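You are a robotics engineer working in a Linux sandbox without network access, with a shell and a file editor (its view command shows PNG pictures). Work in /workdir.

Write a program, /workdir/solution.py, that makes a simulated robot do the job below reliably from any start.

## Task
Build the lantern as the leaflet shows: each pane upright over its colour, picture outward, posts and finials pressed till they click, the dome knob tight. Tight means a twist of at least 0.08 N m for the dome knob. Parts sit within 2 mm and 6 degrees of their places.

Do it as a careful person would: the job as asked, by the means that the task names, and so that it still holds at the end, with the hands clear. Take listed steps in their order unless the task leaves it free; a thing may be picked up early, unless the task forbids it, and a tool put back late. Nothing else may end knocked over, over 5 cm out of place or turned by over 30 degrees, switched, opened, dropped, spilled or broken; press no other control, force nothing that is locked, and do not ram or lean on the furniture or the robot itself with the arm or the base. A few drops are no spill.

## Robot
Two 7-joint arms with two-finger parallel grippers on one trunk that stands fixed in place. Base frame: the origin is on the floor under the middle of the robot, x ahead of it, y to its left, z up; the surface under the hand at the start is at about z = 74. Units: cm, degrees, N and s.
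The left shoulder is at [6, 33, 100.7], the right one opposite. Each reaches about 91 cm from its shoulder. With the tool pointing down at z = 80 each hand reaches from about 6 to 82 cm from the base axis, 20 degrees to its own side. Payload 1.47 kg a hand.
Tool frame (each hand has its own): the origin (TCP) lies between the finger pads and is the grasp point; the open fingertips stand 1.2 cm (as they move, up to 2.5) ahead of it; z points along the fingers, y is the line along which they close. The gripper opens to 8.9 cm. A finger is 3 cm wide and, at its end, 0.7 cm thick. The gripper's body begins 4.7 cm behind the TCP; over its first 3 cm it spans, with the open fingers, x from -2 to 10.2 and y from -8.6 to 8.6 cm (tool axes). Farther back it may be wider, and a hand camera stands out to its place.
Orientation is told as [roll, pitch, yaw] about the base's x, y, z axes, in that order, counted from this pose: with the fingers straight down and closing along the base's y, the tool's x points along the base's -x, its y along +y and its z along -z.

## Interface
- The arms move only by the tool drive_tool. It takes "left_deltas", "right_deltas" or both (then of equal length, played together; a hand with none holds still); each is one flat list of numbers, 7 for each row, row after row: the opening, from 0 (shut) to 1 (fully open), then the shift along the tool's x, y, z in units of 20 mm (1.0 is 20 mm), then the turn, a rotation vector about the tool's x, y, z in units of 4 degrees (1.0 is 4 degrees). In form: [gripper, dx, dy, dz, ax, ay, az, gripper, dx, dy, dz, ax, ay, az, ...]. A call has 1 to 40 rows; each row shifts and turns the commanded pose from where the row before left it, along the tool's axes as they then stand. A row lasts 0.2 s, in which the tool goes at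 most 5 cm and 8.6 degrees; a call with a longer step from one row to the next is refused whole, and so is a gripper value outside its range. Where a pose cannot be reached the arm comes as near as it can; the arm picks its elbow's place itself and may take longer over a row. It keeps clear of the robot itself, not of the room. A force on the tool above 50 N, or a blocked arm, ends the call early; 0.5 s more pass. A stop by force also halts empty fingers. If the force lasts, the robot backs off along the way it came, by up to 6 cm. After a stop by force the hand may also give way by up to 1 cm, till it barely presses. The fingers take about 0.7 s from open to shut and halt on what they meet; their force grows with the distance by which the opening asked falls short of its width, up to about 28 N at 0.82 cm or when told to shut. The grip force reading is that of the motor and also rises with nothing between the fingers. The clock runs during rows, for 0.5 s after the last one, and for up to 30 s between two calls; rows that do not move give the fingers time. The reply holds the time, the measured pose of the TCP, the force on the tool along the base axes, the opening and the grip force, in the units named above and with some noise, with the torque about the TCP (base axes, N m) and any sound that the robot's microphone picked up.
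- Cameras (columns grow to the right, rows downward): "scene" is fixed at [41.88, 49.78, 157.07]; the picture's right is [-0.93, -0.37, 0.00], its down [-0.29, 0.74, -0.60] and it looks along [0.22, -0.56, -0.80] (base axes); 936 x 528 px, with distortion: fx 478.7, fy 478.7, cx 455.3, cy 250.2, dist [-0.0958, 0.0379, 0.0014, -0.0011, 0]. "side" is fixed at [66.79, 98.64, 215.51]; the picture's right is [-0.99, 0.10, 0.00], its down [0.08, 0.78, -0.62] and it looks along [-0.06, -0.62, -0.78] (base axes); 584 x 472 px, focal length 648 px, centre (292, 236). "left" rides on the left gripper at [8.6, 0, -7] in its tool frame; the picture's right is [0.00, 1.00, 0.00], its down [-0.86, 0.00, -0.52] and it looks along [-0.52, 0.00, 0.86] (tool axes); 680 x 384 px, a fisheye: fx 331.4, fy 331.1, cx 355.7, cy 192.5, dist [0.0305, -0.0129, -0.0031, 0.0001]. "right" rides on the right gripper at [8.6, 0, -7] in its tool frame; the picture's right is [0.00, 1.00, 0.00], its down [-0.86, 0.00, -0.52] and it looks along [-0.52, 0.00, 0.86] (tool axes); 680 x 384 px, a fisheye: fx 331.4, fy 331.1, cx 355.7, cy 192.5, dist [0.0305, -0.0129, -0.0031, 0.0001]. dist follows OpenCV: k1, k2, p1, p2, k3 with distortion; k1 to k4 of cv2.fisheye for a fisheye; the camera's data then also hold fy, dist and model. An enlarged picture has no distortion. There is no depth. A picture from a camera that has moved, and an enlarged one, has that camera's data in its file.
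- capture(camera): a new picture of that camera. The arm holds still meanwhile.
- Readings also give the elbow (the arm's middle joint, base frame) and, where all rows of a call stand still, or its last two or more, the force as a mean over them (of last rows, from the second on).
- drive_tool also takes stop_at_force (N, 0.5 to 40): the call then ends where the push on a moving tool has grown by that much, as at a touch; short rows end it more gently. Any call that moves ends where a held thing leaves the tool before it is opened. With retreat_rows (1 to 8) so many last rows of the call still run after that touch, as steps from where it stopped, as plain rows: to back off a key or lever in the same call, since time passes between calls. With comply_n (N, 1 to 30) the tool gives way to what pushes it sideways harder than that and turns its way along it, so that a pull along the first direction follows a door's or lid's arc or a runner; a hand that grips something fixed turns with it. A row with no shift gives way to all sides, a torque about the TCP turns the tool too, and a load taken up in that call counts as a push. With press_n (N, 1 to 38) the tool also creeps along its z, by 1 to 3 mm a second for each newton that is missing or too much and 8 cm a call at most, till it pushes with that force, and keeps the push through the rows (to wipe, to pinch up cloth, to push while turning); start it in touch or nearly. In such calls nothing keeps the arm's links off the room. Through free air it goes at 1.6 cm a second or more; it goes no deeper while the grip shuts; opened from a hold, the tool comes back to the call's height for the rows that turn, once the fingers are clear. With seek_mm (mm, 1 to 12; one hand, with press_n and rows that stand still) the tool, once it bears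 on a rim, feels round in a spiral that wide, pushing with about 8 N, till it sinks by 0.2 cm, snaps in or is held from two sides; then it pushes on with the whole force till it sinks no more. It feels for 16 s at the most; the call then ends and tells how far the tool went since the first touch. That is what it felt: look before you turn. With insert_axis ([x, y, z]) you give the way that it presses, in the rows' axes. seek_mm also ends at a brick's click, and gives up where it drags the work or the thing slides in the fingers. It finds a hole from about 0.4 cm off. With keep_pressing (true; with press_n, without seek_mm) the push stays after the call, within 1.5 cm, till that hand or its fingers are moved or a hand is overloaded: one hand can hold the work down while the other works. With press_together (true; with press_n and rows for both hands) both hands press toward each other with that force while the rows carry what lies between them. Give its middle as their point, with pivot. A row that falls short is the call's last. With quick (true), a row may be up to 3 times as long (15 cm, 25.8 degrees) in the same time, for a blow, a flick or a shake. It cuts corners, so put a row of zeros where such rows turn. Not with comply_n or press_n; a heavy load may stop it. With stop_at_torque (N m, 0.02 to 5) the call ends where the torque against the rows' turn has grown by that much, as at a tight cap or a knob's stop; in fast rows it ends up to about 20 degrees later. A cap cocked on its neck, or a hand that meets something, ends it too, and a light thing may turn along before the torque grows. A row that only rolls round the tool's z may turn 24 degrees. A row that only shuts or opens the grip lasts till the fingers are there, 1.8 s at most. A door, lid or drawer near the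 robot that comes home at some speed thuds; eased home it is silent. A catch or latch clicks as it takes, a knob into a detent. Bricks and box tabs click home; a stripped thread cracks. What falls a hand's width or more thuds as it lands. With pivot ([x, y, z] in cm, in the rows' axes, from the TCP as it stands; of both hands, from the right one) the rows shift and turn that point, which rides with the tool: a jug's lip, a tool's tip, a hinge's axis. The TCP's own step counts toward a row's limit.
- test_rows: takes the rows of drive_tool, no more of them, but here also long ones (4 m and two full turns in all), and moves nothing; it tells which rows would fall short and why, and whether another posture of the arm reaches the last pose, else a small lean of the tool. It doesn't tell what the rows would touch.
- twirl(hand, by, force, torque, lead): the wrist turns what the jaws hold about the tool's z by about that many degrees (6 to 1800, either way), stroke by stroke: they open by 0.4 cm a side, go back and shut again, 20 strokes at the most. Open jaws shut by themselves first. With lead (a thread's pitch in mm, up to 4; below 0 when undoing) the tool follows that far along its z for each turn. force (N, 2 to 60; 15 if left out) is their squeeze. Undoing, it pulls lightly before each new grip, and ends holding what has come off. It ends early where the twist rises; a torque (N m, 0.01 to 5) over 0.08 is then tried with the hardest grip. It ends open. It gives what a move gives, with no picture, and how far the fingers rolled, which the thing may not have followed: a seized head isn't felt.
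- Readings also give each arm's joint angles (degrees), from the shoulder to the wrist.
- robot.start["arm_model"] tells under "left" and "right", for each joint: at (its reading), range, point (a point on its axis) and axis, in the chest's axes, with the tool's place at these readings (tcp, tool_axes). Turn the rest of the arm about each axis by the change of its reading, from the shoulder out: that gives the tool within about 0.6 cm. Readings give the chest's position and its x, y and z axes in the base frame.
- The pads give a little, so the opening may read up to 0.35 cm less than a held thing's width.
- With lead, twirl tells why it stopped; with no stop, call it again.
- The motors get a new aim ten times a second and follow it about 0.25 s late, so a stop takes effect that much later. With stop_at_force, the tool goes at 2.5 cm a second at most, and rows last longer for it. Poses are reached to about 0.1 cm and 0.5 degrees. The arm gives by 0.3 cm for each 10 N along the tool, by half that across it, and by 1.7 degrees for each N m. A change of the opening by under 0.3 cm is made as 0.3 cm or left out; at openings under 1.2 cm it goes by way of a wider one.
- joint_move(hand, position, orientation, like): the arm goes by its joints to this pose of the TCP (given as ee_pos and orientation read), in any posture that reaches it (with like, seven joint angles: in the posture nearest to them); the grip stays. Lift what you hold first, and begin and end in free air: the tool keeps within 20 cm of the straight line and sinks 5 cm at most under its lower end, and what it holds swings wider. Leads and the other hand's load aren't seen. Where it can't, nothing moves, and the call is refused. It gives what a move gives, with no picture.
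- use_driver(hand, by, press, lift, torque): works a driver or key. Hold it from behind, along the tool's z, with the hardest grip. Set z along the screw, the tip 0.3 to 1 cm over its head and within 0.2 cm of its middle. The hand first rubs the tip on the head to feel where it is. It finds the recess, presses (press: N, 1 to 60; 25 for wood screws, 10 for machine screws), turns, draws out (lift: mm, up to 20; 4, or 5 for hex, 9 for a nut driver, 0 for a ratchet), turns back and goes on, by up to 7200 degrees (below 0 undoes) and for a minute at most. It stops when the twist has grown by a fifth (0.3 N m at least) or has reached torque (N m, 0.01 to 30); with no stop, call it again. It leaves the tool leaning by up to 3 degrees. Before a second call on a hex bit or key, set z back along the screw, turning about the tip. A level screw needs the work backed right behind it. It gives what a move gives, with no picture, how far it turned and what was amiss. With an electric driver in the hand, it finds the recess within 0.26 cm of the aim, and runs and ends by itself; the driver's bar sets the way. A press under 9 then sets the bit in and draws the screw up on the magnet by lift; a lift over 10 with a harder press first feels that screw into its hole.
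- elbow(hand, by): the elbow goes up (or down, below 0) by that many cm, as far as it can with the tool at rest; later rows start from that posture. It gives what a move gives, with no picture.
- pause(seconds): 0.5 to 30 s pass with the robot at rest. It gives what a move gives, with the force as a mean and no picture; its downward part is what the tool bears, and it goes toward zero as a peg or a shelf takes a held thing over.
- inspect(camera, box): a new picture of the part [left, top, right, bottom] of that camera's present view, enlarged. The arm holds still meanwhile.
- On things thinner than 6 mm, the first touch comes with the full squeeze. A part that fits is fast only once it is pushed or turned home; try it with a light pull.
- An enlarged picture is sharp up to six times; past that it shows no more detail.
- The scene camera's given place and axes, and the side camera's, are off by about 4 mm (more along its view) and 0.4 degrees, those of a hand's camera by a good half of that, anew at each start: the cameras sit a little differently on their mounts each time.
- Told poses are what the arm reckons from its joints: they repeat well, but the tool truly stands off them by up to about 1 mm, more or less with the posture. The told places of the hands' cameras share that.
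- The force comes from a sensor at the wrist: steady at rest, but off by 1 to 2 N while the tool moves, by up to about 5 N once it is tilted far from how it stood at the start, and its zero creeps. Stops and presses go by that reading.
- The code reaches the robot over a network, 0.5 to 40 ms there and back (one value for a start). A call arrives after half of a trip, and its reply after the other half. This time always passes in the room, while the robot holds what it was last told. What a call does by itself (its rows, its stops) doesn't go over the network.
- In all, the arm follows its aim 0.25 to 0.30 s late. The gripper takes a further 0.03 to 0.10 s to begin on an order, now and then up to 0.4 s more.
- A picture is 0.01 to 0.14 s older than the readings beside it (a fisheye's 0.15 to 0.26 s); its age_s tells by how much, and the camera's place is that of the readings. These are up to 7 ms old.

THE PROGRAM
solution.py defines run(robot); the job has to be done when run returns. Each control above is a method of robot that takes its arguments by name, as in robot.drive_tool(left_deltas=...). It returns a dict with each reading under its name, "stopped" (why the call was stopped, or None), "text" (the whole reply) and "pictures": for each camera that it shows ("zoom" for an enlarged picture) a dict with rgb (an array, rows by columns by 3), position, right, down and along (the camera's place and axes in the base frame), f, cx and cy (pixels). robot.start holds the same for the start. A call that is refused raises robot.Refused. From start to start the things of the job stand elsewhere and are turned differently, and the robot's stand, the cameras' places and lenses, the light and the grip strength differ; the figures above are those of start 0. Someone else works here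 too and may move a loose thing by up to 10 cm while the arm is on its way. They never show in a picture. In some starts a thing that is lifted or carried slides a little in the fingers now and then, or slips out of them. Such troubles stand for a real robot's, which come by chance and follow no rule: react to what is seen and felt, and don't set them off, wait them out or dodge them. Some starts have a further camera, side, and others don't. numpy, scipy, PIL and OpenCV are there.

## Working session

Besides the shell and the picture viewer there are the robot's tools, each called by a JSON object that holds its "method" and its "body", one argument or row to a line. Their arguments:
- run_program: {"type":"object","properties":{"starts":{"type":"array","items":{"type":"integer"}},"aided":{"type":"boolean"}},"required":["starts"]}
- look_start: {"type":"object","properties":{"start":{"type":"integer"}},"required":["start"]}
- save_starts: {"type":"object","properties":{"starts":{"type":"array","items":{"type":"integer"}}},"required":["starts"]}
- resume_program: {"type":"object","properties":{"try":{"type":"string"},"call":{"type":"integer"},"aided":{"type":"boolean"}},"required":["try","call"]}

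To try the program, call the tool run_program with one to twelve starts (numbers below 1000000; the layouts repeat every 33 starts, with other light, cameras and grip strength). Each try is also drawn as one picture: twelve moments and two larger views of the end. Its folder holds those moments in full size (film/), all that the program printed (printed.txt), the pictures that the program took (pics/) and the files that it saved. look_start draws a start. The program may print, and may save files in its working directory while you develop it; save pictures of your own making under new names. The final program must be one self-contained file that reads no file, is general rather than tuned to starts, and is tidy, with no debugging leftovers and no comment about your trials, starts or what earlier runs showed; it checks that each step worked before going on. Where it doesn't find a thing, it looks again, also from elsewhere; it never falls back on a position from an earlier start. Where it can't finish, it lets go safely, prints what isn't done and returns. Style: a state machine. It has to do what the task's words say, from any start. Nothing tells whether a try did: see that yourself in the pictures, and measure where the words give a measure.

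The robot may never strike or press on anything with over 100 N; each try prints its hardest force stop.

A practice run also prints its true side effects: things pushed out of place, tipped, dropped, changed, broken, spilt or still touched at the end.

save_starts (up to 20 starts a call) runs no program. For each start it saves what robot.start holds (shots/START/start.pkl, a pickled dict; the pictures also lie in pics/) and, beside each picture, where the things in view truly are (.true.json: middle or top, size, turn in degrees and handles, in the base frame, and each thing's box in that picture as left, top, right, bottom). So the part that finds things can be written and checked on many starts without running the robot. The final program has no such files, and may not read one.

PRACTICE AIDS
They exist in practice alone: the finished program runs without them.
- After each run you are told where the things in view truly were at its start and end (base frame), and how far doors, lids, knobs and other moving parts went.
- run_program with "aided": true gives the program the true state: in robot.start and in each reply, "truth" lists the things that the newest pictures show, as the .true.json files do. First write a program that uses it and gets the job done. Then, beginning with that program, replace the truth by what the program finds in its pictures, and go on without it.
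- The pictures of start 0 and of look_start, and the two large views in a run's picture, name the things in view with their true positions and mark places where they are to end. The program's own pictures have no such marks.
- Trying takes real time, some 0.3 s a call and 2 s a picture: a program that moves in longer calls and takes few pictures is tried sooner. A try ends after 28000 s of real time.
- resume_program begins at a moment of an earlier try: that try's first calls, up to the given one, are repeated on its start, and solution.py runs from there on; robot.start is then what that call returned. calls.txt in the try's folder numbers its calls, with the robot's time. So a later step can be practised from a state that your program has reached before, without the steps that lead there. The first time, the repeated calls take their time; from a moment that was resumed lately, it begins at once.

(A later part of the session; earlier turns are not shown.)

```bash
cd /workdir; cat dev/src/40_fit.py dev/src/45_search.py dev/src/50_bench.py
```

```text
# ---------------------------------------------------------------------------------------------
# Fitting models to pictures
# ---------------------------------------------------------------------------------------------

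def outline(thing, view, blockers):
    """For each tint, the points of the thing's outline that the view shows, with their normals."""
    blockers = np.concatenate([grown(view.fingers, 0.08), blockers])
    own = grown(thing.boxes, 0.004) if thing.shape.profile is None else NO_BOXES
    for tint in {tint for tint, _ in thing.shape.edges}:
        samples = np.concatenate([part for name, part in thing.shape.edges if name == tint])
        points, one, other, inward = (samples @ thing.pose[:3, :3].T).swapaxes(0, 1)
        points = points + thing.pose[:3, 3]
        rays = points - view.eye
        first, second = (one * rays).sum(1, keepdims=True), (other * rays).sum(1, keepdims=True)
        normals = unit(np.abs(second) * one + np.abs(first) * other)
        pixel = np.linalg.norm(rays, axis=1) / view.picture["f"]
        room = -(inward * normals).sum(1) / pixel
        keep = np.flatnonzero(((first * second)[:, 0] < 0) & (room > 1.5))
        keep = keep[view.shows(view.pixels(points[keep]), 4)
                    & ~hidden(view.eye, points[keep], blockers)
                    & ~hidden(view.eye, points[keep], own, inside=False)]
        if len(keep):
            yield tint, points[keep], normals[keep], pixel[keep]


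def edges_near(view, tint, points, normals, pixel, reach):
    """The three likeliest edges across the outline at each point: offsets in pixels, and scores."""
    steps = np.arange(-reach - 4, reach + 5)
    pixels = view.pixels(points[:, None] + (normals * pixel[:, None])[:, None] * steps[:, None])
    colours = sample(view.map("colour"), pixels)
    change = (np.linalg.norm(colours[:, 2:] - colours[:, :-2], axis=-1)
              / (colours[:, 1:-1].max(-1) + 0.2))
    before, here, after = change[:, 2:-4], change[:, 3:-3], change[:, 4:-2]
    scores = (here > before) * (here >= after) * here ** 2 / (here ** 2 + 0.07 ** 2)
    if tint:
        amount = sample(view.map(tint), pixels)
        inner, outer = np.maximum(amount[:, :-8], amount[:, 2:-6]), amount[:, 8:]
        scores *= (0.3 + 0.7 * inner) * (1 - 0.6 * outer)
    else:
        scores *= 0.7
    offsets = steps[4:-4] + 0.5 * (after - before) / np.maximum(2 * here - before - after, 1e-6)
    best = np.argsort(-scores * np.exp(-0.5 * (steps[4:-4] / reach) ** 2), axis=1)[:, :3]
    return np.take_along_axis(offsets, best, 1), np.take_along_axis(scores, best, 1)


def measure(things, views, blockers, pivot, sigma):
    """Edges near the things' outlines, and how the outlines move with the unknowns of refine."""
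    found = []
    for view, thing in itertools.product(views, things):
        others = [other.boxes for other in things if other is not thing]
        for tint, points, normals, pixel in outline(thing, view, np.concatenate([blockers, *others])):
            columns = []
            for place, sign in ((pivot, 1), (view.pose, -1)):
                arms, ways = apply(inv(place), points), sign * normals @ place[:3, :3]
                columns += [ways, np.radians(np.cross(arms, ways))]
            slopes = np.column_stack([np.hstack(columns) / pixel[:, None], np.ones(len(points))])
            reach = int(np.clip(2.5 * np.linalg.norm(slopes * sigma, axis=1).max(), 4, 120))
            found.append((slopes, *edges_near(view, tint, points, normals, pixel, reach)))
    return [np.concatenate(part) for part in zip(*found)]


def agreement(slopes, offsets, scores, changes, blur):
    """How well each point of the outline lies on an edge, for each of the changes."""
    misses = (changes @ slopes.T)[..., None] - offsets
    return scores * np.exp(-0.5 * (misses / blur) ** 2)


def refine(things, views, blockers, pivot, sigma, mount=np.zeros(6), rounds=3):
    """Moves the things as one body until their outlines lie on edges of the pictures.

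    The unknowns are a shift and a turn in the pivot's axes, with the spreads sigma; a correction
    of the camera's mount, with the spreads mount; and a swelling of the outline by blur. Tells
    what share of the outline lies on edges of the right tint in the end.
    """
    sigma = np.r_[sigma, mount, 0.6] + 1e-6
    total, support = np.zeros(13), 0.0
    for narrow in (1.0, 0.25, 0.08)[:rounds]:
        found = measure(things, views, blockers, pivot, sigma * narrow)
        if not found or len(found[0]) < 12:
            return 0.0
        slopes, offsets, scores = found
        spread = np.linalg.norm(slopes * sigma * narrow, axis=1, keepdims=True)
        draws = np.random.default_rng(0).normal(size=(1500, 13))
        few = slice(None, None, 1 + len(slopes) // 150)
        fits = agreement(slopes[few], offsets[few], scores[few], draws * sigma * narrow,
                         0.3 * spread[few] + 1.0).max(-1).mean(-1)
        odds = fits - 0.01 * ((draws * narrow + total / sigma) ** 2).sum(1)
        change = draws[np.argmax(odds)] * sigma * narrow
        for share in (0.3, 0.3, 0.2, 0.2, 0.1, 0.1, 0.05, 0.0, 0.0):
            blur = share * spread + 1.2
            weights = agreement(slopes, offsets, scores, change, blur)
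            weights *= scores / (weights.sum(1, keepdims=True) + 0.15) / blur ** 2
            weights *= min(1.0, 120 * len(views) / len(slopes))
            matrix = (slopes.T * weights.sum(1)) @ slopes + np.diag(sigma ** -2)
            change = np.linalg.solve(matrix, slopes.T @ (weights * offsets).sum(1) - total / sigma ** 2)
        support = agreement(slopes, offsets, scores, change, 1.5).max(-1).mean()
        total[:12] += change[:12]
        motion = nudged(pivot, change[:6]) @ inv(pivot)
        for thing in things:
            thing.pose = motion @ thing.pose
        pivot = moved(pivot, pivot[:3, :3] @ change[:3])
        views[0].hand.mount = nudged(views[0].hand.mount, change[6:12])
    return float(support)


# ---------------------------------------------------------------------------------------------
# Searching the table
# ---------------------------------------------------------------------------------------------

@dataclass
class Stance:
    """One way in which a thing rests on the table, and how it is found.

    Probes are (tint, weight, points) around the place where it rests; a weight below 0 asks for
    the tint's absence. They are tried at each of the turns. Starts are the poses over that place
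    from which the fit sets out, with the spreads sigma.
    """

    probes: list
    turns: range
    starts: list
    sigma: tuple


def inside_outside(tint, half_x, half_y, z, margin=0.7):
    return [(tint, sign, along_sides(rectangle(half_x - sign * margin, half_y - sign * margin, z), 5))
            for sign in (1, -1)]


def small_part_stances(shape):
    """Upright, or lying with any heading."""
    radius, length = shape.width / 2, shape.profile[-1][0]
    probes = [("gold", 1, circle(0.6 * radius, 1.1 * radius, 8)),
              ("gold", -1, circle(2.3 * radius, 1.1 * radius, 12))]
    lying = [turned(degrees) @ frame(spin(Y * 90), (-0.4 * length, 0, radius)) for degrees in range(0, 360, 30)]
    return [Stance(probes, range(1), [np.eye(4)], (0.3, 0.3, 0.1, 1, 1, 0)),
            Stance(probes, range(1), lying, (0.3, 0.3, 0.2, 12, 12, 12))]


def pane_stances(shape):
    """Standing in a rack."""
    around = [(0, y, z) for y in (-5, 5) for z in (5, 7, 9)] + [(0, y, 11.3) for y in (-3, -1, 1, 3)]
    return [Stance([(shape.face, 1.5, PANE_BORDER + Z * 0.6), (shape.face, -1.5, around)], range(0, 180, 6),
                   [turned(degrees, Z * 0.6) for degrees in (0, 180)], (0.3, 0.3, 0.1, 0.3, 2, 3))]


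def rack_stances(half_x, half_y):
    """On the mat."""
    (_, _, inside), (_, _, outside) = inside_outside("wood", half_x, half_y, 1.0)
    return [Stance([("wood", 0.5, inside), ("mat", -1.5, inside), ("mat", 1, outside)],
                   range(0, 180, 4), [np.eye(4)], LEVEL)]


LEVEL = (0.3, 0.3, 0.1, 0.2, 0.2, 2.5)
STANCES = {
    MAT.name: [Stance(inside_outside("mat", 16.0, 33.5, MAT_THICKNESS), range(-12, 13, 2), [np.eye(4)],
                      (0.5, 0.5, 0, 0, 0, 1))],
    BASE.name: [Stance([(tint, 0.25, apply(turned(side), [(5.5, y, 2.0) for y in (-3, -1, 1, 3)]))
                        for tint, side in SIDES.items()], range(0, 360, 5), [np.eye(4)], LEVEL)],
    ROOF.name: [Stance(inside_outside("red", 6.1, 6.1, 1.4), range(0, 90, 5), [np.eye(4)], LEVEL)],
    POST.name: [Stance([("gold", 1, [(0, 0, z) for z in (3, 5, 7, 9, 11)]),
                        ("gold", -0.7, circle(1.9, 11, 8)), ("gold", -0.3, [(0, 0, 14)])], range(1),
                       [turned(degrees, Z * 1.5) for degrees in (0, 30, 60)], (0.3, 0.3, 0.1, 0.7, 0.7, 10))],
    **{shape.name: pane_stances(shape) for shape in PANES.values()},
    POST_RACK.name: rack_stances(2.4, 10.4),
    PANE_RACK.name: rack_stances(2.6, 10.8),
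    LEAFLET.name: [Stance([("white", sign, [(sign * x, y, 0) for x in (0.5, 1.5) for y in range(-23, 24, 2)])
                           for sign in (1, -1)], range(-40, 41, 2), [np.eye(4)], LEVEL)],
    TEA_LIGHT.name: [Stance([("white", 1, circle(1.3, 2.0, 8)), ("white", -1, circle(3.0, 2.0, 12))],
                            range(1), [np.eye(4)], (0.4, 0.4, 0.2, 8, 8, 0))],
    KNOB.name: small_part_stances(KNOB),
    FINIAL.name: small_part_stances(FINIAL),
}


def best_fit(thing, stances, place, views, blockers):
    """Fits the thing from each start of its stances over the place, and keeps the best fit."""
    fits = []
    for stance in stances:
        for start in stance.starts:
            thing.pose = place @ start
            pivot = frame(place[:3, :3], thing.middle)
            fits.append((refine([thing], views, blockers, pivot, stance.sigma, rounds=1), thing.pose, stance))
    finished = []
    for _, thing.pose, stance in sorted(fits, key=lambda fit: -fit[0])[:3]:
        pivot = frame(place[:3, :3], thing.middle)
        finished.append((refine([thing], views, blockers, pivot, stance.sigma), thing.pose))
    support, thing.pose = max(finished, key=lambda fit: fit[0])
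    if thing.shape.face and facing(thing, views) < 0:
        thing.pose = thing.pose @ turned(180)
    return support


def facing(pane, views):
    """Above 0 if the views show the pane's colour on the side where its model has the picture."""
    votes = 0.0
    for view in views:
        pixels = view.pixels(apply(pane.pose, PANE_BORDER))[None]
        colour = sample(view.map(pane.shape.face), pixels, cv2.BORDER_CONSTANT).mean()
        votes += colour * (unit(view.eye - pane.middle) @ pane.pose[:3, 0])
    return votes


class Chart:
    """The table from above, as several views show it. What has been found is masked out."""

    CELL = 0.25

    def __init__(self, views, low=(20, -60), high=(95, 60)):
        self.views = views
        x, y = np.meshgrid(*(np.arange(a, b, self.CELL) for a, b in zip(low, high)), indexing="ij")
        self.points = np.stack([x, y, np.zeros_like(x)], -1)
        self.masks = []
        for view in views:
            camera = view.picture
            mask = np.zeros(camera["rgb"].shape[:2], np.float32)
            cv2.circle(mask, (int(camera["cx"]), int(camera["cy"])), int(1.03 * camera["f"]), 1, -1)
            view.paint(mask, grown(np.concatenate([view.fingers, view.load]), 0.15))
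            self.masks.append(mask)

    def cover(self, thing):
        for view, mask in zip(self.views, self.masks):
            view.paint(mask, grown(thing.boxes, 0.2))

    def evidence(self, tint, height):
        """For each place, the share of the views that show the tint at this height over it."""
        seen, count = 0.0, 0.4
        for view, mask in zip(self.views, self.masks):
            pixels = view.pixels(self.points + Z * height)
            valid = sample(mask, pixels, cv2.BORDER_CONSTANT)
            seen, count = seen + valid * sample(view.map(tint), pixels), count + valid
        return seen / count

    def places(self, stance, near=None):
        """The places, as (score, pose), where the probes agree with the views, the best first."""
        pad = int(40 / self.CELL)
        rows, columns = self.points.shape[:2]
        layers = {(tint, point[2]) for tint, _, points in stance.probes for point in points}
        layers = {layer: np.pad(self.evidence(*layer), pad) for layer in layers}
        best, turns = np.full((2, rows, columns), -1.0, np.float32)
        for degrees in stance.turns:
            score = np.zeros((rows, columns), np.float32)
            for tint, weight, points in stance.probes:
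                cells = np.round(apply(turned(degrees), points) / self.CELL).astype(int) + pad
                score += weight / len(points) * sum(layers[tint, point[2]][i:i + rows, j:j + columns]
                                                    for point, (i, j, _) in zip(points, cells))
            score = cv2.GaussianBlur(score, (0, 0), 1.0)
            turns[score > best] = degrees
            best = np.maximum(best, score)
        if near is not None:
            best[np.linalg.norm(self.points[..., :2] - near[:2], axis=-1) > 16] = -1
        while best.max() > 0.15:
            cell = np.unravel_index(np.argmax(best), best.shape)
            yield float(best[cell]), turned(turns[cell], self.points[cell])
            cv2.circle(best, (int(cell[1]), int(cell[0])), int(3 / self.CELL), -1, -1)


# ---------------------------------------------------------------------------------------------
# What is known of the things on the table
# ---------------------------------------------------------------------------------------------

TABLE_HEIGHT = 74.0
GOOD_FIT = 0.33
ANY_TURN = range(0, 360, 30)


def boxes_of(things):
    return np.concatenate([NO_BOXES, *(thing.boxes for thing in things)])


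def levelled(pose, height):
    """The pose set upright at this height."""
    return frame(spin(arc(pose[:3, 2], Z)) @ pose[:3, :3], (*pose[:2, 3], height))


class Bench:
    """The things on the table. A thing whose place is not known has no pose."""

    def __init__(self):
        self.table = Thing(TABLE, turned(0, Z * TABLE_HEIGHT))
        self.mat, self.leaflet = Thing(MAT), Thing(LEAFLET)
        self.base, self.roof = Thing(BASE, seat=np.eye(4)), Thing(ROOF)
        self.tea_light, self.knob = Thing(TEA_LIGHT), Thing(KNOB)
        self.posts = [Thing(POST) for _ in range(4)]
        self.finials = [Thing(FINIAL) for _ in range(4)]
        self.panes = {colour: Thing(shape) for colour, shape in PANES.items()}
        self.racks = [Thing(POST_RACK), Thing(PANE_RACK), Thing(PANE_RACK)]
        self.steps = [[self.tea_light], self.posts, *([pane] for pane in self.panes.values()),
                      [self.roof], self.finials, [self.knob]]
        self.things = [self.base, self.roof, *self.posts, self.leaflet, *self.panes.values(),
                       *self.racks, self.tea_light, self.knob, *self.finials]

    @property
    def mat_top(self):
        return self.table.pose[2, 3] + MAT_THICKNESS

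    @property
    def host(self):
        """The part of the lantern that the next parts go onto."""
        return self.base if self.roof.seat is None else self.roof

    @property
    def members(self):
        return [thing for thing in self.things if thing.seat is not None]

    @property
    def finished(self):
        """The room that the finished lantern will take."""
        return Thing(LANTERN, self.base.pose)

    def known(self, *without):
        return [thing for thing in self.things if thing.pose is not None and thing not in without]

    def blockers(self, *without):
        """The boxes of what may hide a thing from a camera."""
        return boxes_of(self.known(self.leaflet, *without))

    def ceiling(self, things):
        """A height that none of the things comes up to but the leaflet, wherever they stand."""
        if self.mat.pose is None:
            return TABLE_HEIGHT + 30
        tops = [heights(thing.boxes)[1] for thing in things if thing is not self.leaflet]
        return max(self.mat_top + 11.5, *tops)

    def set_height(self, mat_top):
        rise = Z * (mat_top - self.mat_top)
        self.table.pose, self.mat.pose = moved(self.table.pose, rise), moved(self.mat.pose, rise)

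    def ground(self, points):
        """The height of the mat or the table under the points."""
        on_mat = (np.abs(apply(np.linalg.inv(self.mat.boxes[0]), points)[..., :2]) < 1).all(-1)
        return self.table.pose[2, 3] + MAT_THICKNESS * on_mat

    def seat_pose(self, seat):
        return self.host.pose @ inv(self.host.seat) @ seat

    def free_seats(self, part):
        """For each place that the part may go to, the farthest first, its seats there."""
        corners = [apply(quarter, (CORNER, CORNER, 0)) for quarter in QUARTERS]
        corners.sort(key=lambda corner: -apply(self.base.pose, corner) @ (1, 0.1, 0))
        if part in self.posts:
            places, turns = [corner + Z * 2.0 for corner in corners], SIDES.values()
        elif part in self.finials:
            places, turns = [corner + Z * 12.6 for corner in corners], ANY_TURN
        elif part is self.roof:
            places, turns = [Z * 11.2], SIDES.values()
        elif part in (self.tea_light, self.knob):
            places, turns = [Z * (15.8 if part is self.knob else 1.0)], ANY_TURN
        else:
            side = next(SIDES[colour] for colour, pane in self.panes.items() if pane is part)
            places, turns = [CORNER * level(side) + Z * 2.0], [side]
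        return [[turned(turn, place) for turn in turns] for place in places
                if all(norm(member.seat[:3, 3] - place) > 0.5 for member in self.members)]

    def free_spots(self, part):
        """Places on the mat with room around them, also beside the finished lantern."""
        obstacles = np.concatenate([boxes_of(self.known(part)), grown(self.finished.boxes, 4.5)])
        spots = apply(self.mat.pose, [(x, y, MAT_THICKNESS) for x in np.arange(-13, 14, 2)
                                      for y in np.arange(-30, 31, 2.5)])
        room = column(1.4, 1.4, 0.0, 3.0)[None]
        return [spot for spot in spots if clearance(turned(0, spot) @ room, obstacles) > 2.2]

    def move_lantern(self, host_pose):
        self.host.pose = host_pose
        for member in self.members:
            member.pose = self.seat_pose(member.seat)

    def fit_lantern(self, view):
        """Corrects the lantern's pose by a view of it. Tells whether the view shows it there."""
        host = self.host
        before = host.pose
        self.move_lantern(levelled(before, self.mat_top + host.seat[2, 3]))
        guides = [host] + [post for post in self.posts if post.seat is not None and host is self.base]
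        sigma = (0.3, 0.3, 0.15, 0.4, 0.4, 1.5)
        found = refine(guides, [view], self.blockers(*guides), host.pose, sigma) > GOOD_FIT
        self.move_lantern(host.pose if found else before)
        return found

    def find(self, thing, chart, near=None, rise=0.0):
        """Looks for the thing in the chart; it has no pose after this if it is not there."""
        stances = STANCES[thing.shape.name]
        chart.points[..., 2] = rise + (self.table.pose[2, 3] if thing is self.mat
                                       else self.ground(chart.points))
        for _, place in itertools.islice(chart.places(stances[0], near), 3):
            thing.pose = place
            if not thing.shape.edges or best_fit(thing, stances, place, chart.views,
                                                 self.blockers(thing)) > GOOD_FIT:
                self.tidy(thing)
                return True
        thing.pose = None
        return False

    def tidy(self, thing):
        """Sets a round thing upright if it nearly is; turns its x axis down if it lies."""
        axis, origin = thing.pose[:3, 2], thing.pose[:3, 3]
        if thing.shape.profile and thing.lies:
            thing.pose = frame(axes(np.cross(Z, axis), axis), origin)
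        elif thing.shape.profile and thing.tilt < 8:
            thing.pose = levelled(turned(0, thing.middle), self.ground(thing.middle))

    def find_lantern(self, chart):
        host, before = self.host, self.host.pose
        for member in self.members:
            member.pose = None
        found = self.find(self.mat, chart) and self.find(host, chart, rise=host.seat[2, 3])
        if found and host is self.roof:
            host.pose = min((host.pose @ quarter for quarter in QUARTERS),
                            key=lambda pose: angle(pose[:3, 0], before[:3, 0]))
        if found or before is not None:
            self.move_lantern(levelled(host.pose if found else before, self.mat_top + host.seat[2, 3]))
        if not found:
            raise Trouble("the mat or the lantern is not to be seen")

    def survey(self, views, held):
        """Finds every thing anew in views of the whole table. Tells which were not found."""
        chart = Chart(views)
        fixtures = {thing: thing.pose for thing in (self.leaflet, *self.racks)}
        for thing in self.known(*held, *self.members):
            thing.pose = None
        self.find_lantern(chart)
        for thing in sorted(self.things, key=lambda thing: thing.seat is None):
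            near = None
            if thing is self.leaflet:
                near = self.mat.middle + 25 * X
            elif thing is self.racks[0]:
                poses = [fixtures[thing], *(post.pose for post in self.posts)]
                near = next((pose[:3, 3] for pose in poses if pose is not None), None)
            if thing.pose is None and not self.find(thing, chart, near):
                thing.pose = fixtures.get(thing)
            if thing.pose is not None and thing not in held:
                chart.cover(thing)
        return [thing for thing in self.things if thing.pose is None]

    def find_again(self, thing, views):
        """Looks for a thing near its last place in close views of that place."""
        last = thing.middle
        chart = Chart(views, last[:2] - 9, last[:2] + 9)
        for other in self.known(thing):
            chart.cover(other)
        if len(views) < 2 or not self.find(thing, chart):
            raise Trouble(f"the {thing.shape.name} is not where it was")

    def fit_loose(self, part, view):
        """Corrects a loose part's pose by a view of it. Tells whether it is still in its place."""
        before = part.middle
        sigma = np.minimum(STANCES[part.shape.name][-part.lies].sigma, (0.4, 0.4, 0.08, 2.5, 2.5, 10))
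        pivot = frame(np.eye(3) if part.lies else part.pose[:3, :3], before)
        support = refine([part], [view], self.blockers(part), pivot, sigma)
        self.tidy(part)
        return support > GOOD_FIT and norm(part.middle - before) < 1.0

    def fit_held(self, part, waist, own, other):
        """Finds the lantern, and the part in the fingers over it, in views by both hands."""
        if not self.fit_lantern(own):
            raise Trouble("the lantern is not where it was")
        host, views = self.host.pose, [own]
        if self.fit_lantern(other):
            other.tool = host @ inv(self.host.pose) @ other.tool
            views.append(other)
        self.move_lantern(host)
        start, fits = part.pose, []
        pivot = frame(own.tool[:3, :3], apply(start, Z * waist))
        for slide in (1.0, 3.0):
            part.pose, sigma = start, (0.3 * slide, 0.12, 0.4 * slide, 0.7, 3.0 * slide, 0.7)
            support = refine([part], views, self.blockers(part), pivot, sigma)
            fits.append((support - 0.02 * slide, part.pose))
        support, part.pose = max(fits, key=lambda fit: fit[0])
        if support < GOOD_FIT:
            raise Trouble(f"the {part.shape.name} is not to be made out in the fingers")

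    def sits(self, part, seat, height, view):
        """Whether the view shows the part so high over this seat."""
        expected = moved(self.seat_pose(seat), Z * height)
        seen = Thing(part.shape, expected)
        pivot = frame(expected[:3, :3], seen.middle)
        support = refine([seen], [view], self.blockers(part), pivot, (0.15, 0.15, 0.15, 1.5, 1.5, 1.5))
        return (support > GOOD_FIT and norm(seen.middle - pivot[:3, 3]) < 0.35
                and norm(spin_of(seen.pose[:3, :3].T @ expected[:3, :3])) < 5)
```

```bash
cd /workdir; cat dev/src/60_pilot.py dev/src/65_plan.py
```

```text
# ---------------------------------------------------------------------------------------------
# Moving through free space
# ---------------------------------------------------------------------------------------------

# Turn and lean of the tool, and the place of its camera, for pictures of the whole table.
OVERVIEWS = {
    "right": [(0, -8, (27, -24, 117)), (180, 36, (52, -24, 118)), (180, 36, (52, -2, 118))],
    "left": [(0, -8, (27, 2, 117)), (0, -8, (27, 26, 117)), (180, 36, (52, 22, 118))],
}


def looking(rotation, target, distance):
    """The pose at which the tool has this rotation and its camera looks at the target."""
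    camera = rotation @ LENS[:3]
    return frame(rotation, target - distance * camera[:, 2] - camera[:, 3])


def easiest(options):
    """The options, each a cost and some values, without the impossible ones, the cheapest first."""
    ranked = sorted(options, key=lambda option: option[0])
    return [option[1:] for option in ranked if np.isfinite(option[0])]


class Pilot:
    """Takes the hands from place to place. While one works, the other is parked and looks on."""

    def __init__(self, link, bench):
        self.bench = bench
        self.hands = [Hand(link, "right"), Hand(link, "left")]

    @property
    def held(self):
        return [hand.part for hand in self.hands if hand.part]

    def other(self, hand):
        return self.hands[hand is self.hands[0]]

    def routes(self, hand, start, joints, goal, body, things):
        """Free ways up, over all things and down, each with the joint angles at its end."""
        chain, obstacles = hand.chain, boxes_of(things)
        ceiling = self.bench.ceiling(things)
        for inward, rise in ((0, 2), (7, 2), (14, 6)):
            ends = [moved(pose, Z * max(0.0, ceiling + rise - heights(pose @ body)[0]) - X * inward)
                    for pose in (start, goal)]
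            ends = [chain.within_reach(pose) for pose in ends]
            legs = blend(start, ends[0], shift=1.0) + blend(ends[1], goal, shift=1.0)
            if clearance(swept(legs, body), obstacles) < 0.1:
                continue
            up, down = blend(start, ends[0]), blend(ends[1], goal)
            arrival = chain.follow(up + blend(*ends) + down, joints)
            if arrival is None:
                continue
            for _, roll in sorted((abs(arrival[6] + roll), roll) for roll in (-360, 0, 360)):
                over = [chain.within_reach(pose) for pose in blend(*ends, roll * chain.roll_sense)]
                if abs(arrival[6] + roll) < 205 and clearance(swept(over, body), obstacles) > 0.8:
                    yield up + up[-1:] + over + over[-1:] + down, arrival + np.eye(7)[6] * roll

    def fly(self, hand, goal):
        """Takes the hand to the goal if there is a way. Tells whether there was."""
        things = self.bench.known(*self.held)
        for poses, _ in self.routes(hand, hand.pose, hand.joints, goal, hand.body, things):
            if hand.can_follow(poses):
                hand.parked = False
                if hand.drive(poses, rest=4):
                    raise Trouble(f"the {hand.name} hand was stopped on its way")
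                hand.settle(goal, 0.3)
                return True
        return False

    def travel(self, hand, goal):
        self.park(self.other(hand))
        if not self.fly(hand, goal):
            raise Trouble(f"the {hand.name} hand finds no way")

    def park(self, hand):
        """Takes the hand out of the way, to where its camera sees the lantern."""
        if hand.parked:
            return
        base = self.bench.base.pose
        x, y = (54.0, 0.0) if base is None else base[:2, 3]
        eye = np.array([max(x - 26, 28), y + 40 * hand.side, 116])
        if not hand.part:
            hand.opening = FULL_OPENING
        if not self.fly(hand, frame(axes(Z, (x, y, 85) - eye), eye) @ inv(LENS)):
            raise Trouble(f"the {hand.name} hand finds no way aside")
        hand.parked = True

    def rise(self, hand):
        """Takes the hand straight up till it is clear of everything."""
        hand.ease()
        obstacles = boxes_of([self.bench.table, *self.bench.known(*self.held)])
        for _ in range(8):
            if clearance(hand.pose @ hand.body, obstacles) > 1.5:
                return
            hand.drive(blend(hand.pose, hand.chain.within_reach(moved(hand.pose, 2 * Z)), shift=1.0))

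    def overview(self, hand, shift):
        """Pictures of the table on the hand's side, from places that are so far off the usual."""
        self.park(self.other(hand))
        if not hand.part:
            hand.opening = 0.0
        return [snap(hand) for turn, lean, eye in OVERVIEWS[hand.name]
                if self.fly(hand, looking(aimed(turn, lean), eye + shift, 0))]

    def circle_round(self, hand, thing):
        """Enlarged pictures of a thing, with the tool turned four ways."""
        poses = [looking(spin(Y * -lean) @ aimed(turn), thing.middle, 27) for turn, lean
                 in ((180, 30), (90 * hand.side, 15), (0, 0), (-90 * hand.side, 15))]
        return [zoom(hand, thing.corners, 0.8) for pose in poses
                if self.fly(hand, hand.chain.within_reach(pose))]

    def close_views(self, thing, margin):
        """Enlarged pictures of a thing and so many cm around it, each from another direction."""
        hand = min(self.hands, key=lambda hand: norm(hand.chain.shoulder - thing.middle)
                   + 12 * hand.parked)
        self.park(self.other(hand))
        hand.opening = FULL_OPENING
        obstacles, blockers = boxes_of(self.bench.known()), self.bench.blockers(thing)
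        options = []
        for turn, lean, distance in itertools.product(range(0, 360, 30), (0, -20, 20), (24, 30)):
            pose = looking(aimed(turn, lean), thing.middle, distance)
            eye = apply(pose, LENS[:3, 3])
            cost = (hand.chain.effort(pose) + 0.1 * distance + 0.02 * abs(lean)
                    + 0.003 * norm(spin_of(pose[:3, :3].T @ hand.pose[:3, :3]))
                    + 8 * hidden(eye, (thing.corners + thing.middle) / 2, blockers).mean())
            options.append((cost, pose, eye - thing.middle))
        directions = []
        for pose, direction in easiest(options):
            if (all(angle(direction, other) > 38 for other in directions)
                    and clearance(pose @ hand.body, obstacles) > 1.5 and self.fly(hand, pose)):
                directions.append(direction)
                yield zoom(hand, thing.corners, margin)


# ---------------------------------------------------------------------------------------------
# Choosing how to grip a part and where to put it
# ---------------------------------------------------------------------------------------------

APPROACH = 6.0  # how far back from its grip a hand looks at a part
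HOVER = 1.8  # how far over the lantern a part is measured in the fingers
STANDING_LEAN = 69  # the lean of the tool that sets a part on its foot


@dataclass
class Handling:
    """How a kind of part is gripped and joined."""

    waist: float  # the height on the part at which the pads hold it
    floor: float  # the height on the part down to which the fingertips may go
    turns: range  # the headings that the tool may have on it
    lift: float  # how far it is lifted to come free
    enter: float  # its height over its seat when it meets the lantern
    proof: float  # its height over its seat when it has surely gone in
    rest: float  # its height over its seat when it is let go
    fastened: bool = False  # whether it is pressed or screwed home after that


HANDLING = {
    TEA_LIGHT.name: Handling(1.7, 0.75, ANY_TURN, 1.5, 1.0, 0.65, 0.4),
    POST.name: Handling(8.2, 6.3, range(0, 360, 90), 1.8, 0.9, 0.45, 0.1, True),
    **{shape.name: Handling(8.2, 6.3, range(90, 360, 180), 2.4, 10.0, 9.2, 0.0)
       for shape in PANES.values()},
    ROOF.name: Handling(4.3, 3.35, ANY_TURN, 1.5, 0.8, 0.35, 0.0),
    FINIAL.name: Handling(1.2, 0.3, ANY_TURN, 1.5, 0.8, 0.45, 0.2, True),
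    KNOB.name: Handling(1.4, 0.6, ANY_TURN, 1.5, 1.0, 0.75, 0.6, True),
}


@dataclass
class Grasp:
    """A way to hold a part: its pose in the tool frame, and the fingers' gap on it and around it."""

    hold: np.ndarray
    width: float
    opening: float
    cost: float


@dataclass
class Job:
    """One part to be taken to a goal by one hand. The goal is a seat, or a place on the mat."""

    hand: Hand
    part: Thing
    grasp: Grasp
    goal: np.ndarray
    seat: np.ndarray


def hold_at(rotation, waist, contact):
    """The hold in which the tool has this rotation on the part, whose waist is at the contact."""
    return frame(rotation.T, contact) @ turned(0, -Z * waist)


def top_grasps(shape, leans=(0, -10, 10, -20, 20, -30, 30, -40, 40)):
    """Grasps from above on an upright part."""
    how = HANDLING[shape.name]
    for turn, lean, offset in itertools.product(how.turns, leans, (0.0, 0.7)):
        cos, sin, _ = level(abs(lean))
        depth = (how.waist - how.floor - (1.5 - offset) * sin) / cos
        if depth > 0.4 and (lean or not offset):
            contact = (-np.sign(lean) * offset, 0, fingertip(shape.width) - depth)
            yield Grasp(hold_at(aimed(turn, lean), how.waist, contact), shape.width,
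                        shape.width + 1.6, 0.12 * abs(lean) + 0.5 * (lean > 0) + offset)


def pressing_grasps(shape):
    """Ways to set the shut fingertips on a part's top."""
    for turn, lean in itertools.product(ANY_TURN, (0, -10, 10, -20, 20, -30, 30)):
        contact = (-np.sign(lean) * 1.0, 0.35, fingertip(0.0))
        yield Grasp(hold_at(aimed(turn, lean), heights(shape.boxes)[1], contact), 0.0, 0.0,
                    0.2 * abs(lean))


def side_grasps(shape, standing):
    """Grasps on a round part that lies with its x axis down; if standing, those that can set it
    on its foot."""
    deepest = shape.width / 2 - 0.12
    depths = [depth for depth in (deepest, 0.55, 0.35, 0.2) if depth > 0.3 or not standing]
    slants, offsets = ((0, 10, 20), (-0.6,)) if standing else ((0, -10, 10, -20, 20), (0, -1, 1))
    for roll, slant, offset, depth, play in itertools.product((0, -10, 10, -20, 20), slants, offsets,
                                                              depths, (1.4, 0.7)):
        cost = 0.05 * (abs(roll) + abs(slant)) + 0.5 * abs(offset) + 1.2 / depth - 0.7 * play
        across = aimed(180 + roll, 90 - slant)
        grasps = [(across, HANDLING[shape.name].waist, shape.width, cost)]
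        if not standing:
            length = shape.profile[-1][0]
            grasps += [(across @ spin(Z * 180), *grasps[0][1:])]
            grasps += [(across @ spin(Z * turn), length / 2, length, cost + 1.5)
                       for turn in (90, -90) if not slant]
        for rotation, waist, width, cost in grasps:
            yield Grasp(hold_at(rotation, waist, (offset, 0, fingertip(width) - depth)),
                        width, width + play, cost)


def resting(shape, rotation, spot):
    """The pose in which a round part with this rotation touches the mat, its middle over the spot."""
    up = rotation[2, 2]
    lowest = min(z * up - radius * np.sqrt(max(0.0, 1 - up ** 2)) for z, radius in shape.profile)
    return frame(rotation, spot - Z * lowest - flat(rotation @ shape.middle))


class Planner:
    """Finds grasps and goals that the arms reach and that leave the gripper room."""

    def __init__(self, pilot, bench):
        self.pilot, self.bench = pilot, bench
        self.doubt = 0.0
        self.dice = np.random.default_rng(0)

    def effort(self, hand, tool, rise):
        """How awkward it is to work at this pose. After failures, doubt varies the choice."""
        return (hand.chain.effort(tool, backed(tool, APPROACH), moved(tool, Z * rise))
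                + 0.4 * hand.parked + self.doubt * self.dice.random())

    def has_room(self, grasp, tool, rise, obstacles, supports, margin):
        """Whether the open gripper can come and go, and the shut one rise, at this pose."""
        opened = gripper(grasp.opening)
        shut = gripper(grasp.width)
        if clearance(tool @ np.concatenate([opened, shut]), supports) < 0.08:
            return False
        boxes = [swept([backed(tool, back) for back in np.linspace(0, APPROACH, 4)], opened),
                 swept([moved(tool, Z * up) for up in np.linspace(0, rise, 3)], shut)]
        return clearance(np.concatenate(boxes), obstacles) > margin

    def grips(self, part, grasps, margin, things=None):
        """The hands and grasps with which the part can be gripped where it is, the best first."""
        bench, lift = self.bench, HANDLING[part.shape.name].lift
        supports = [bench.table, bench.mat] + [bench.host] * (part.seat is not None)
        obstacles = boxes_of(things or bench.known(part, *supports))
        supports = boxes_of(supports)
        tools = [part.pose @ inv(grasp.hold) for grasp in grasps]
        options = [(grasp.cost + self.effort(hand, tool, lift), hand, grasp, tool)
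                   for hand in self.pilot.hands for grasp, tool in zip(grasps, tools)]
        for hand, grasp, tool in easiest(options):
            if self.has_room(grasp, tool, lift, obstacles, supports, margin):
                yield hand, grasp

    def placings(self, hand, part, grasp, goals, margin):
        """Those of the goals, each a cost, a pose and a seat, that the hand can put the part at."""
        bench, how = self.bench, HANDLING[part.shape.name]
        joining = bool(goals) and goals[0][2] is not None
        rest, rise = (how.rest, how.enter + HOVER - how.rest) if joining else (0.0, 3.0)
        supports = [bench.table, bench.mat] + [bench.host] * joining
        obstacles, supports = boxes_of(bench.known(part, *supports)), boxes_of(supports)
        tools = [moved(goal, Z * rest) @ inv(grasp.hold) for _, goal, _ in goals]
        options = [(cost + self.effort(hand, tool, rise), tool, goal, seat)
                   for (cost, goal, seat), tool in zip(goals, tools)]
        for tool, goal, seat in easiest(options):
            if self.has_room(grasp, tool, rise, obstacles, supports, margin):
                yield Job(hand, part, grasp, goal, seat), moved(tool, Z * rise), tool

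    def rehearse(self, job, over_goal, at_goal):
        """Asks the robot whether the arm can do the whole job."""
        hand, part, grasp, pilot = job.hand, job.part, job.grasp, self.pilot
        pilot.park(pilot.other(hand))
        grip = part.pose @ inv(grasp.hold)
        lifted = moved(grip, Z * HANDLING[part.shape.name].lift)
        laden = np.concatenate([gripper(grasp.width), grasp.hold @ part.shape.boxes])
        for way, joints in pilot.routes(hand, hand.pose, hand.joints, backed(grip, APPROACH),
                                        gripper(grasp.opening), self.bench.known()):
            onward = pilot.routes(hand, lifted, joints, over_goal, laden, self.bench.known(part))
            for way_on, _ in itertools.islice(onward, 2):
                if hand.can_follow([*way, *[grip] * 3, *way_on, at_goal]):
                    return True
        return False

    def plan(self, part, grasps, goals, patience):
        """The best job that takes the part to one of goals(hand, grasp), or None."""
        grasps = list(grasps)
        for margin in (0.8, 0.25):
            for hand, grasp in itertools.islice(self.grips(part, grasps, margin), patience):
                placings = self.placings(hand, part, grasp, goals(hand, grasp), margin)
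                for job, over_goal, at_goal in itertools.islice(placings, 2):
                    if self.rehearse(job, over_goal, at_goal):
                        return job
        return None

    def seat_goals(self, part, seats):
        """Goals for the seats; the best are those that both cameras see well, from two sides."""
        def goals(hand, grasp):
            for seat in seats:
                pose = self.bench.seat_pose(seat)
                over = moved(pose, Z * (HANDLING[part.shape.name].enter + HOVER))
                eye = apply(over @ inv(grasp.hold), LENS[:3, 3])
                alike = abs(unit(flat(eye - pose[:3, 3])) @ unit((26, 40 * hand.side, 0)))
                yield alike + 3 * hidden(eye, over[None, :3, 3], blockers)[0], pose, seat
        blockers = self.bench.blockers(part)
        return lambda hand, grasp: list(goals(hand, grasp))

    def joining(self, part):
        """A job that builds the upright part in."""
        for seats in self.bench.free_seats(part):
            job = self.plan(part, top_grasps(part.shape), self.seat_goals(part, seats), None)
            if job:
                return job
        return None

    def standing_up(self, part):
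        """A job that sets a lying part on its foot, with the tool nearly level."""
        def goals(hand, grasp):
            handy = hand.chain.shoulder + (44, -7 * hand.side, 0)
            return [(0.1 * norm(flat(spot - handy)) + 0.04 * abs(turn - 105),
                     resting(part.shape, aimed(turn * hand.side, STANDING_LEAN) @ grasp.hold[:3, :3], spot),
                     None) for spot in spots for turn in (90, 105, 120, 135)]
        spots = self.bench.free_spots(part)
        return self.plan(part, side_grasps(part.shape, True), goals, 8)

    def moving(self, part):
        """A job that takes a round part to where both hands reach it and have room."""
        def goals(hand, grasp):
            lie = spin(Y * 90) @ spin(Z * -heading(grasp.hold[2, :3])) if part.lies else np.eye(3)
            return [(0.1 * norm(flat(spot - (46, -8, 0))),
                     resting(part.shape, spin(Z * turn) @ lie, spot), None)
                    for spot in spots for turn in range(0, 360, 60)]
        spots = [spot for spot in self.bench.free_spots(part) if norm(flat(spot - part.middle)) > 3]
        return self.plan(part, self.loose_grasps(part), goals, 8)

    def loose_grasps(self, part):
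        return list(side_grasps(part.shape, False) if part.lies else top_grasps(part.shape))

    def hemmed_in(self, part):
        """Whether the finished lantern would leave no good grip on this part."""
        bench = self.bench
        things = [bench.finished, *bench.known(part, bench.roof, *bench.posts, *bench.panes.values())]
        if clearance(part.boxes, grown(bench.finished.boxes, 6.0)) > 0:
            return False
        grasps = [grasp for grasp in self.loose_grasps(part) if grasp.cost < 3.0]
        return next(self.grips(part, grasps, 1.2, things), None) is None
```

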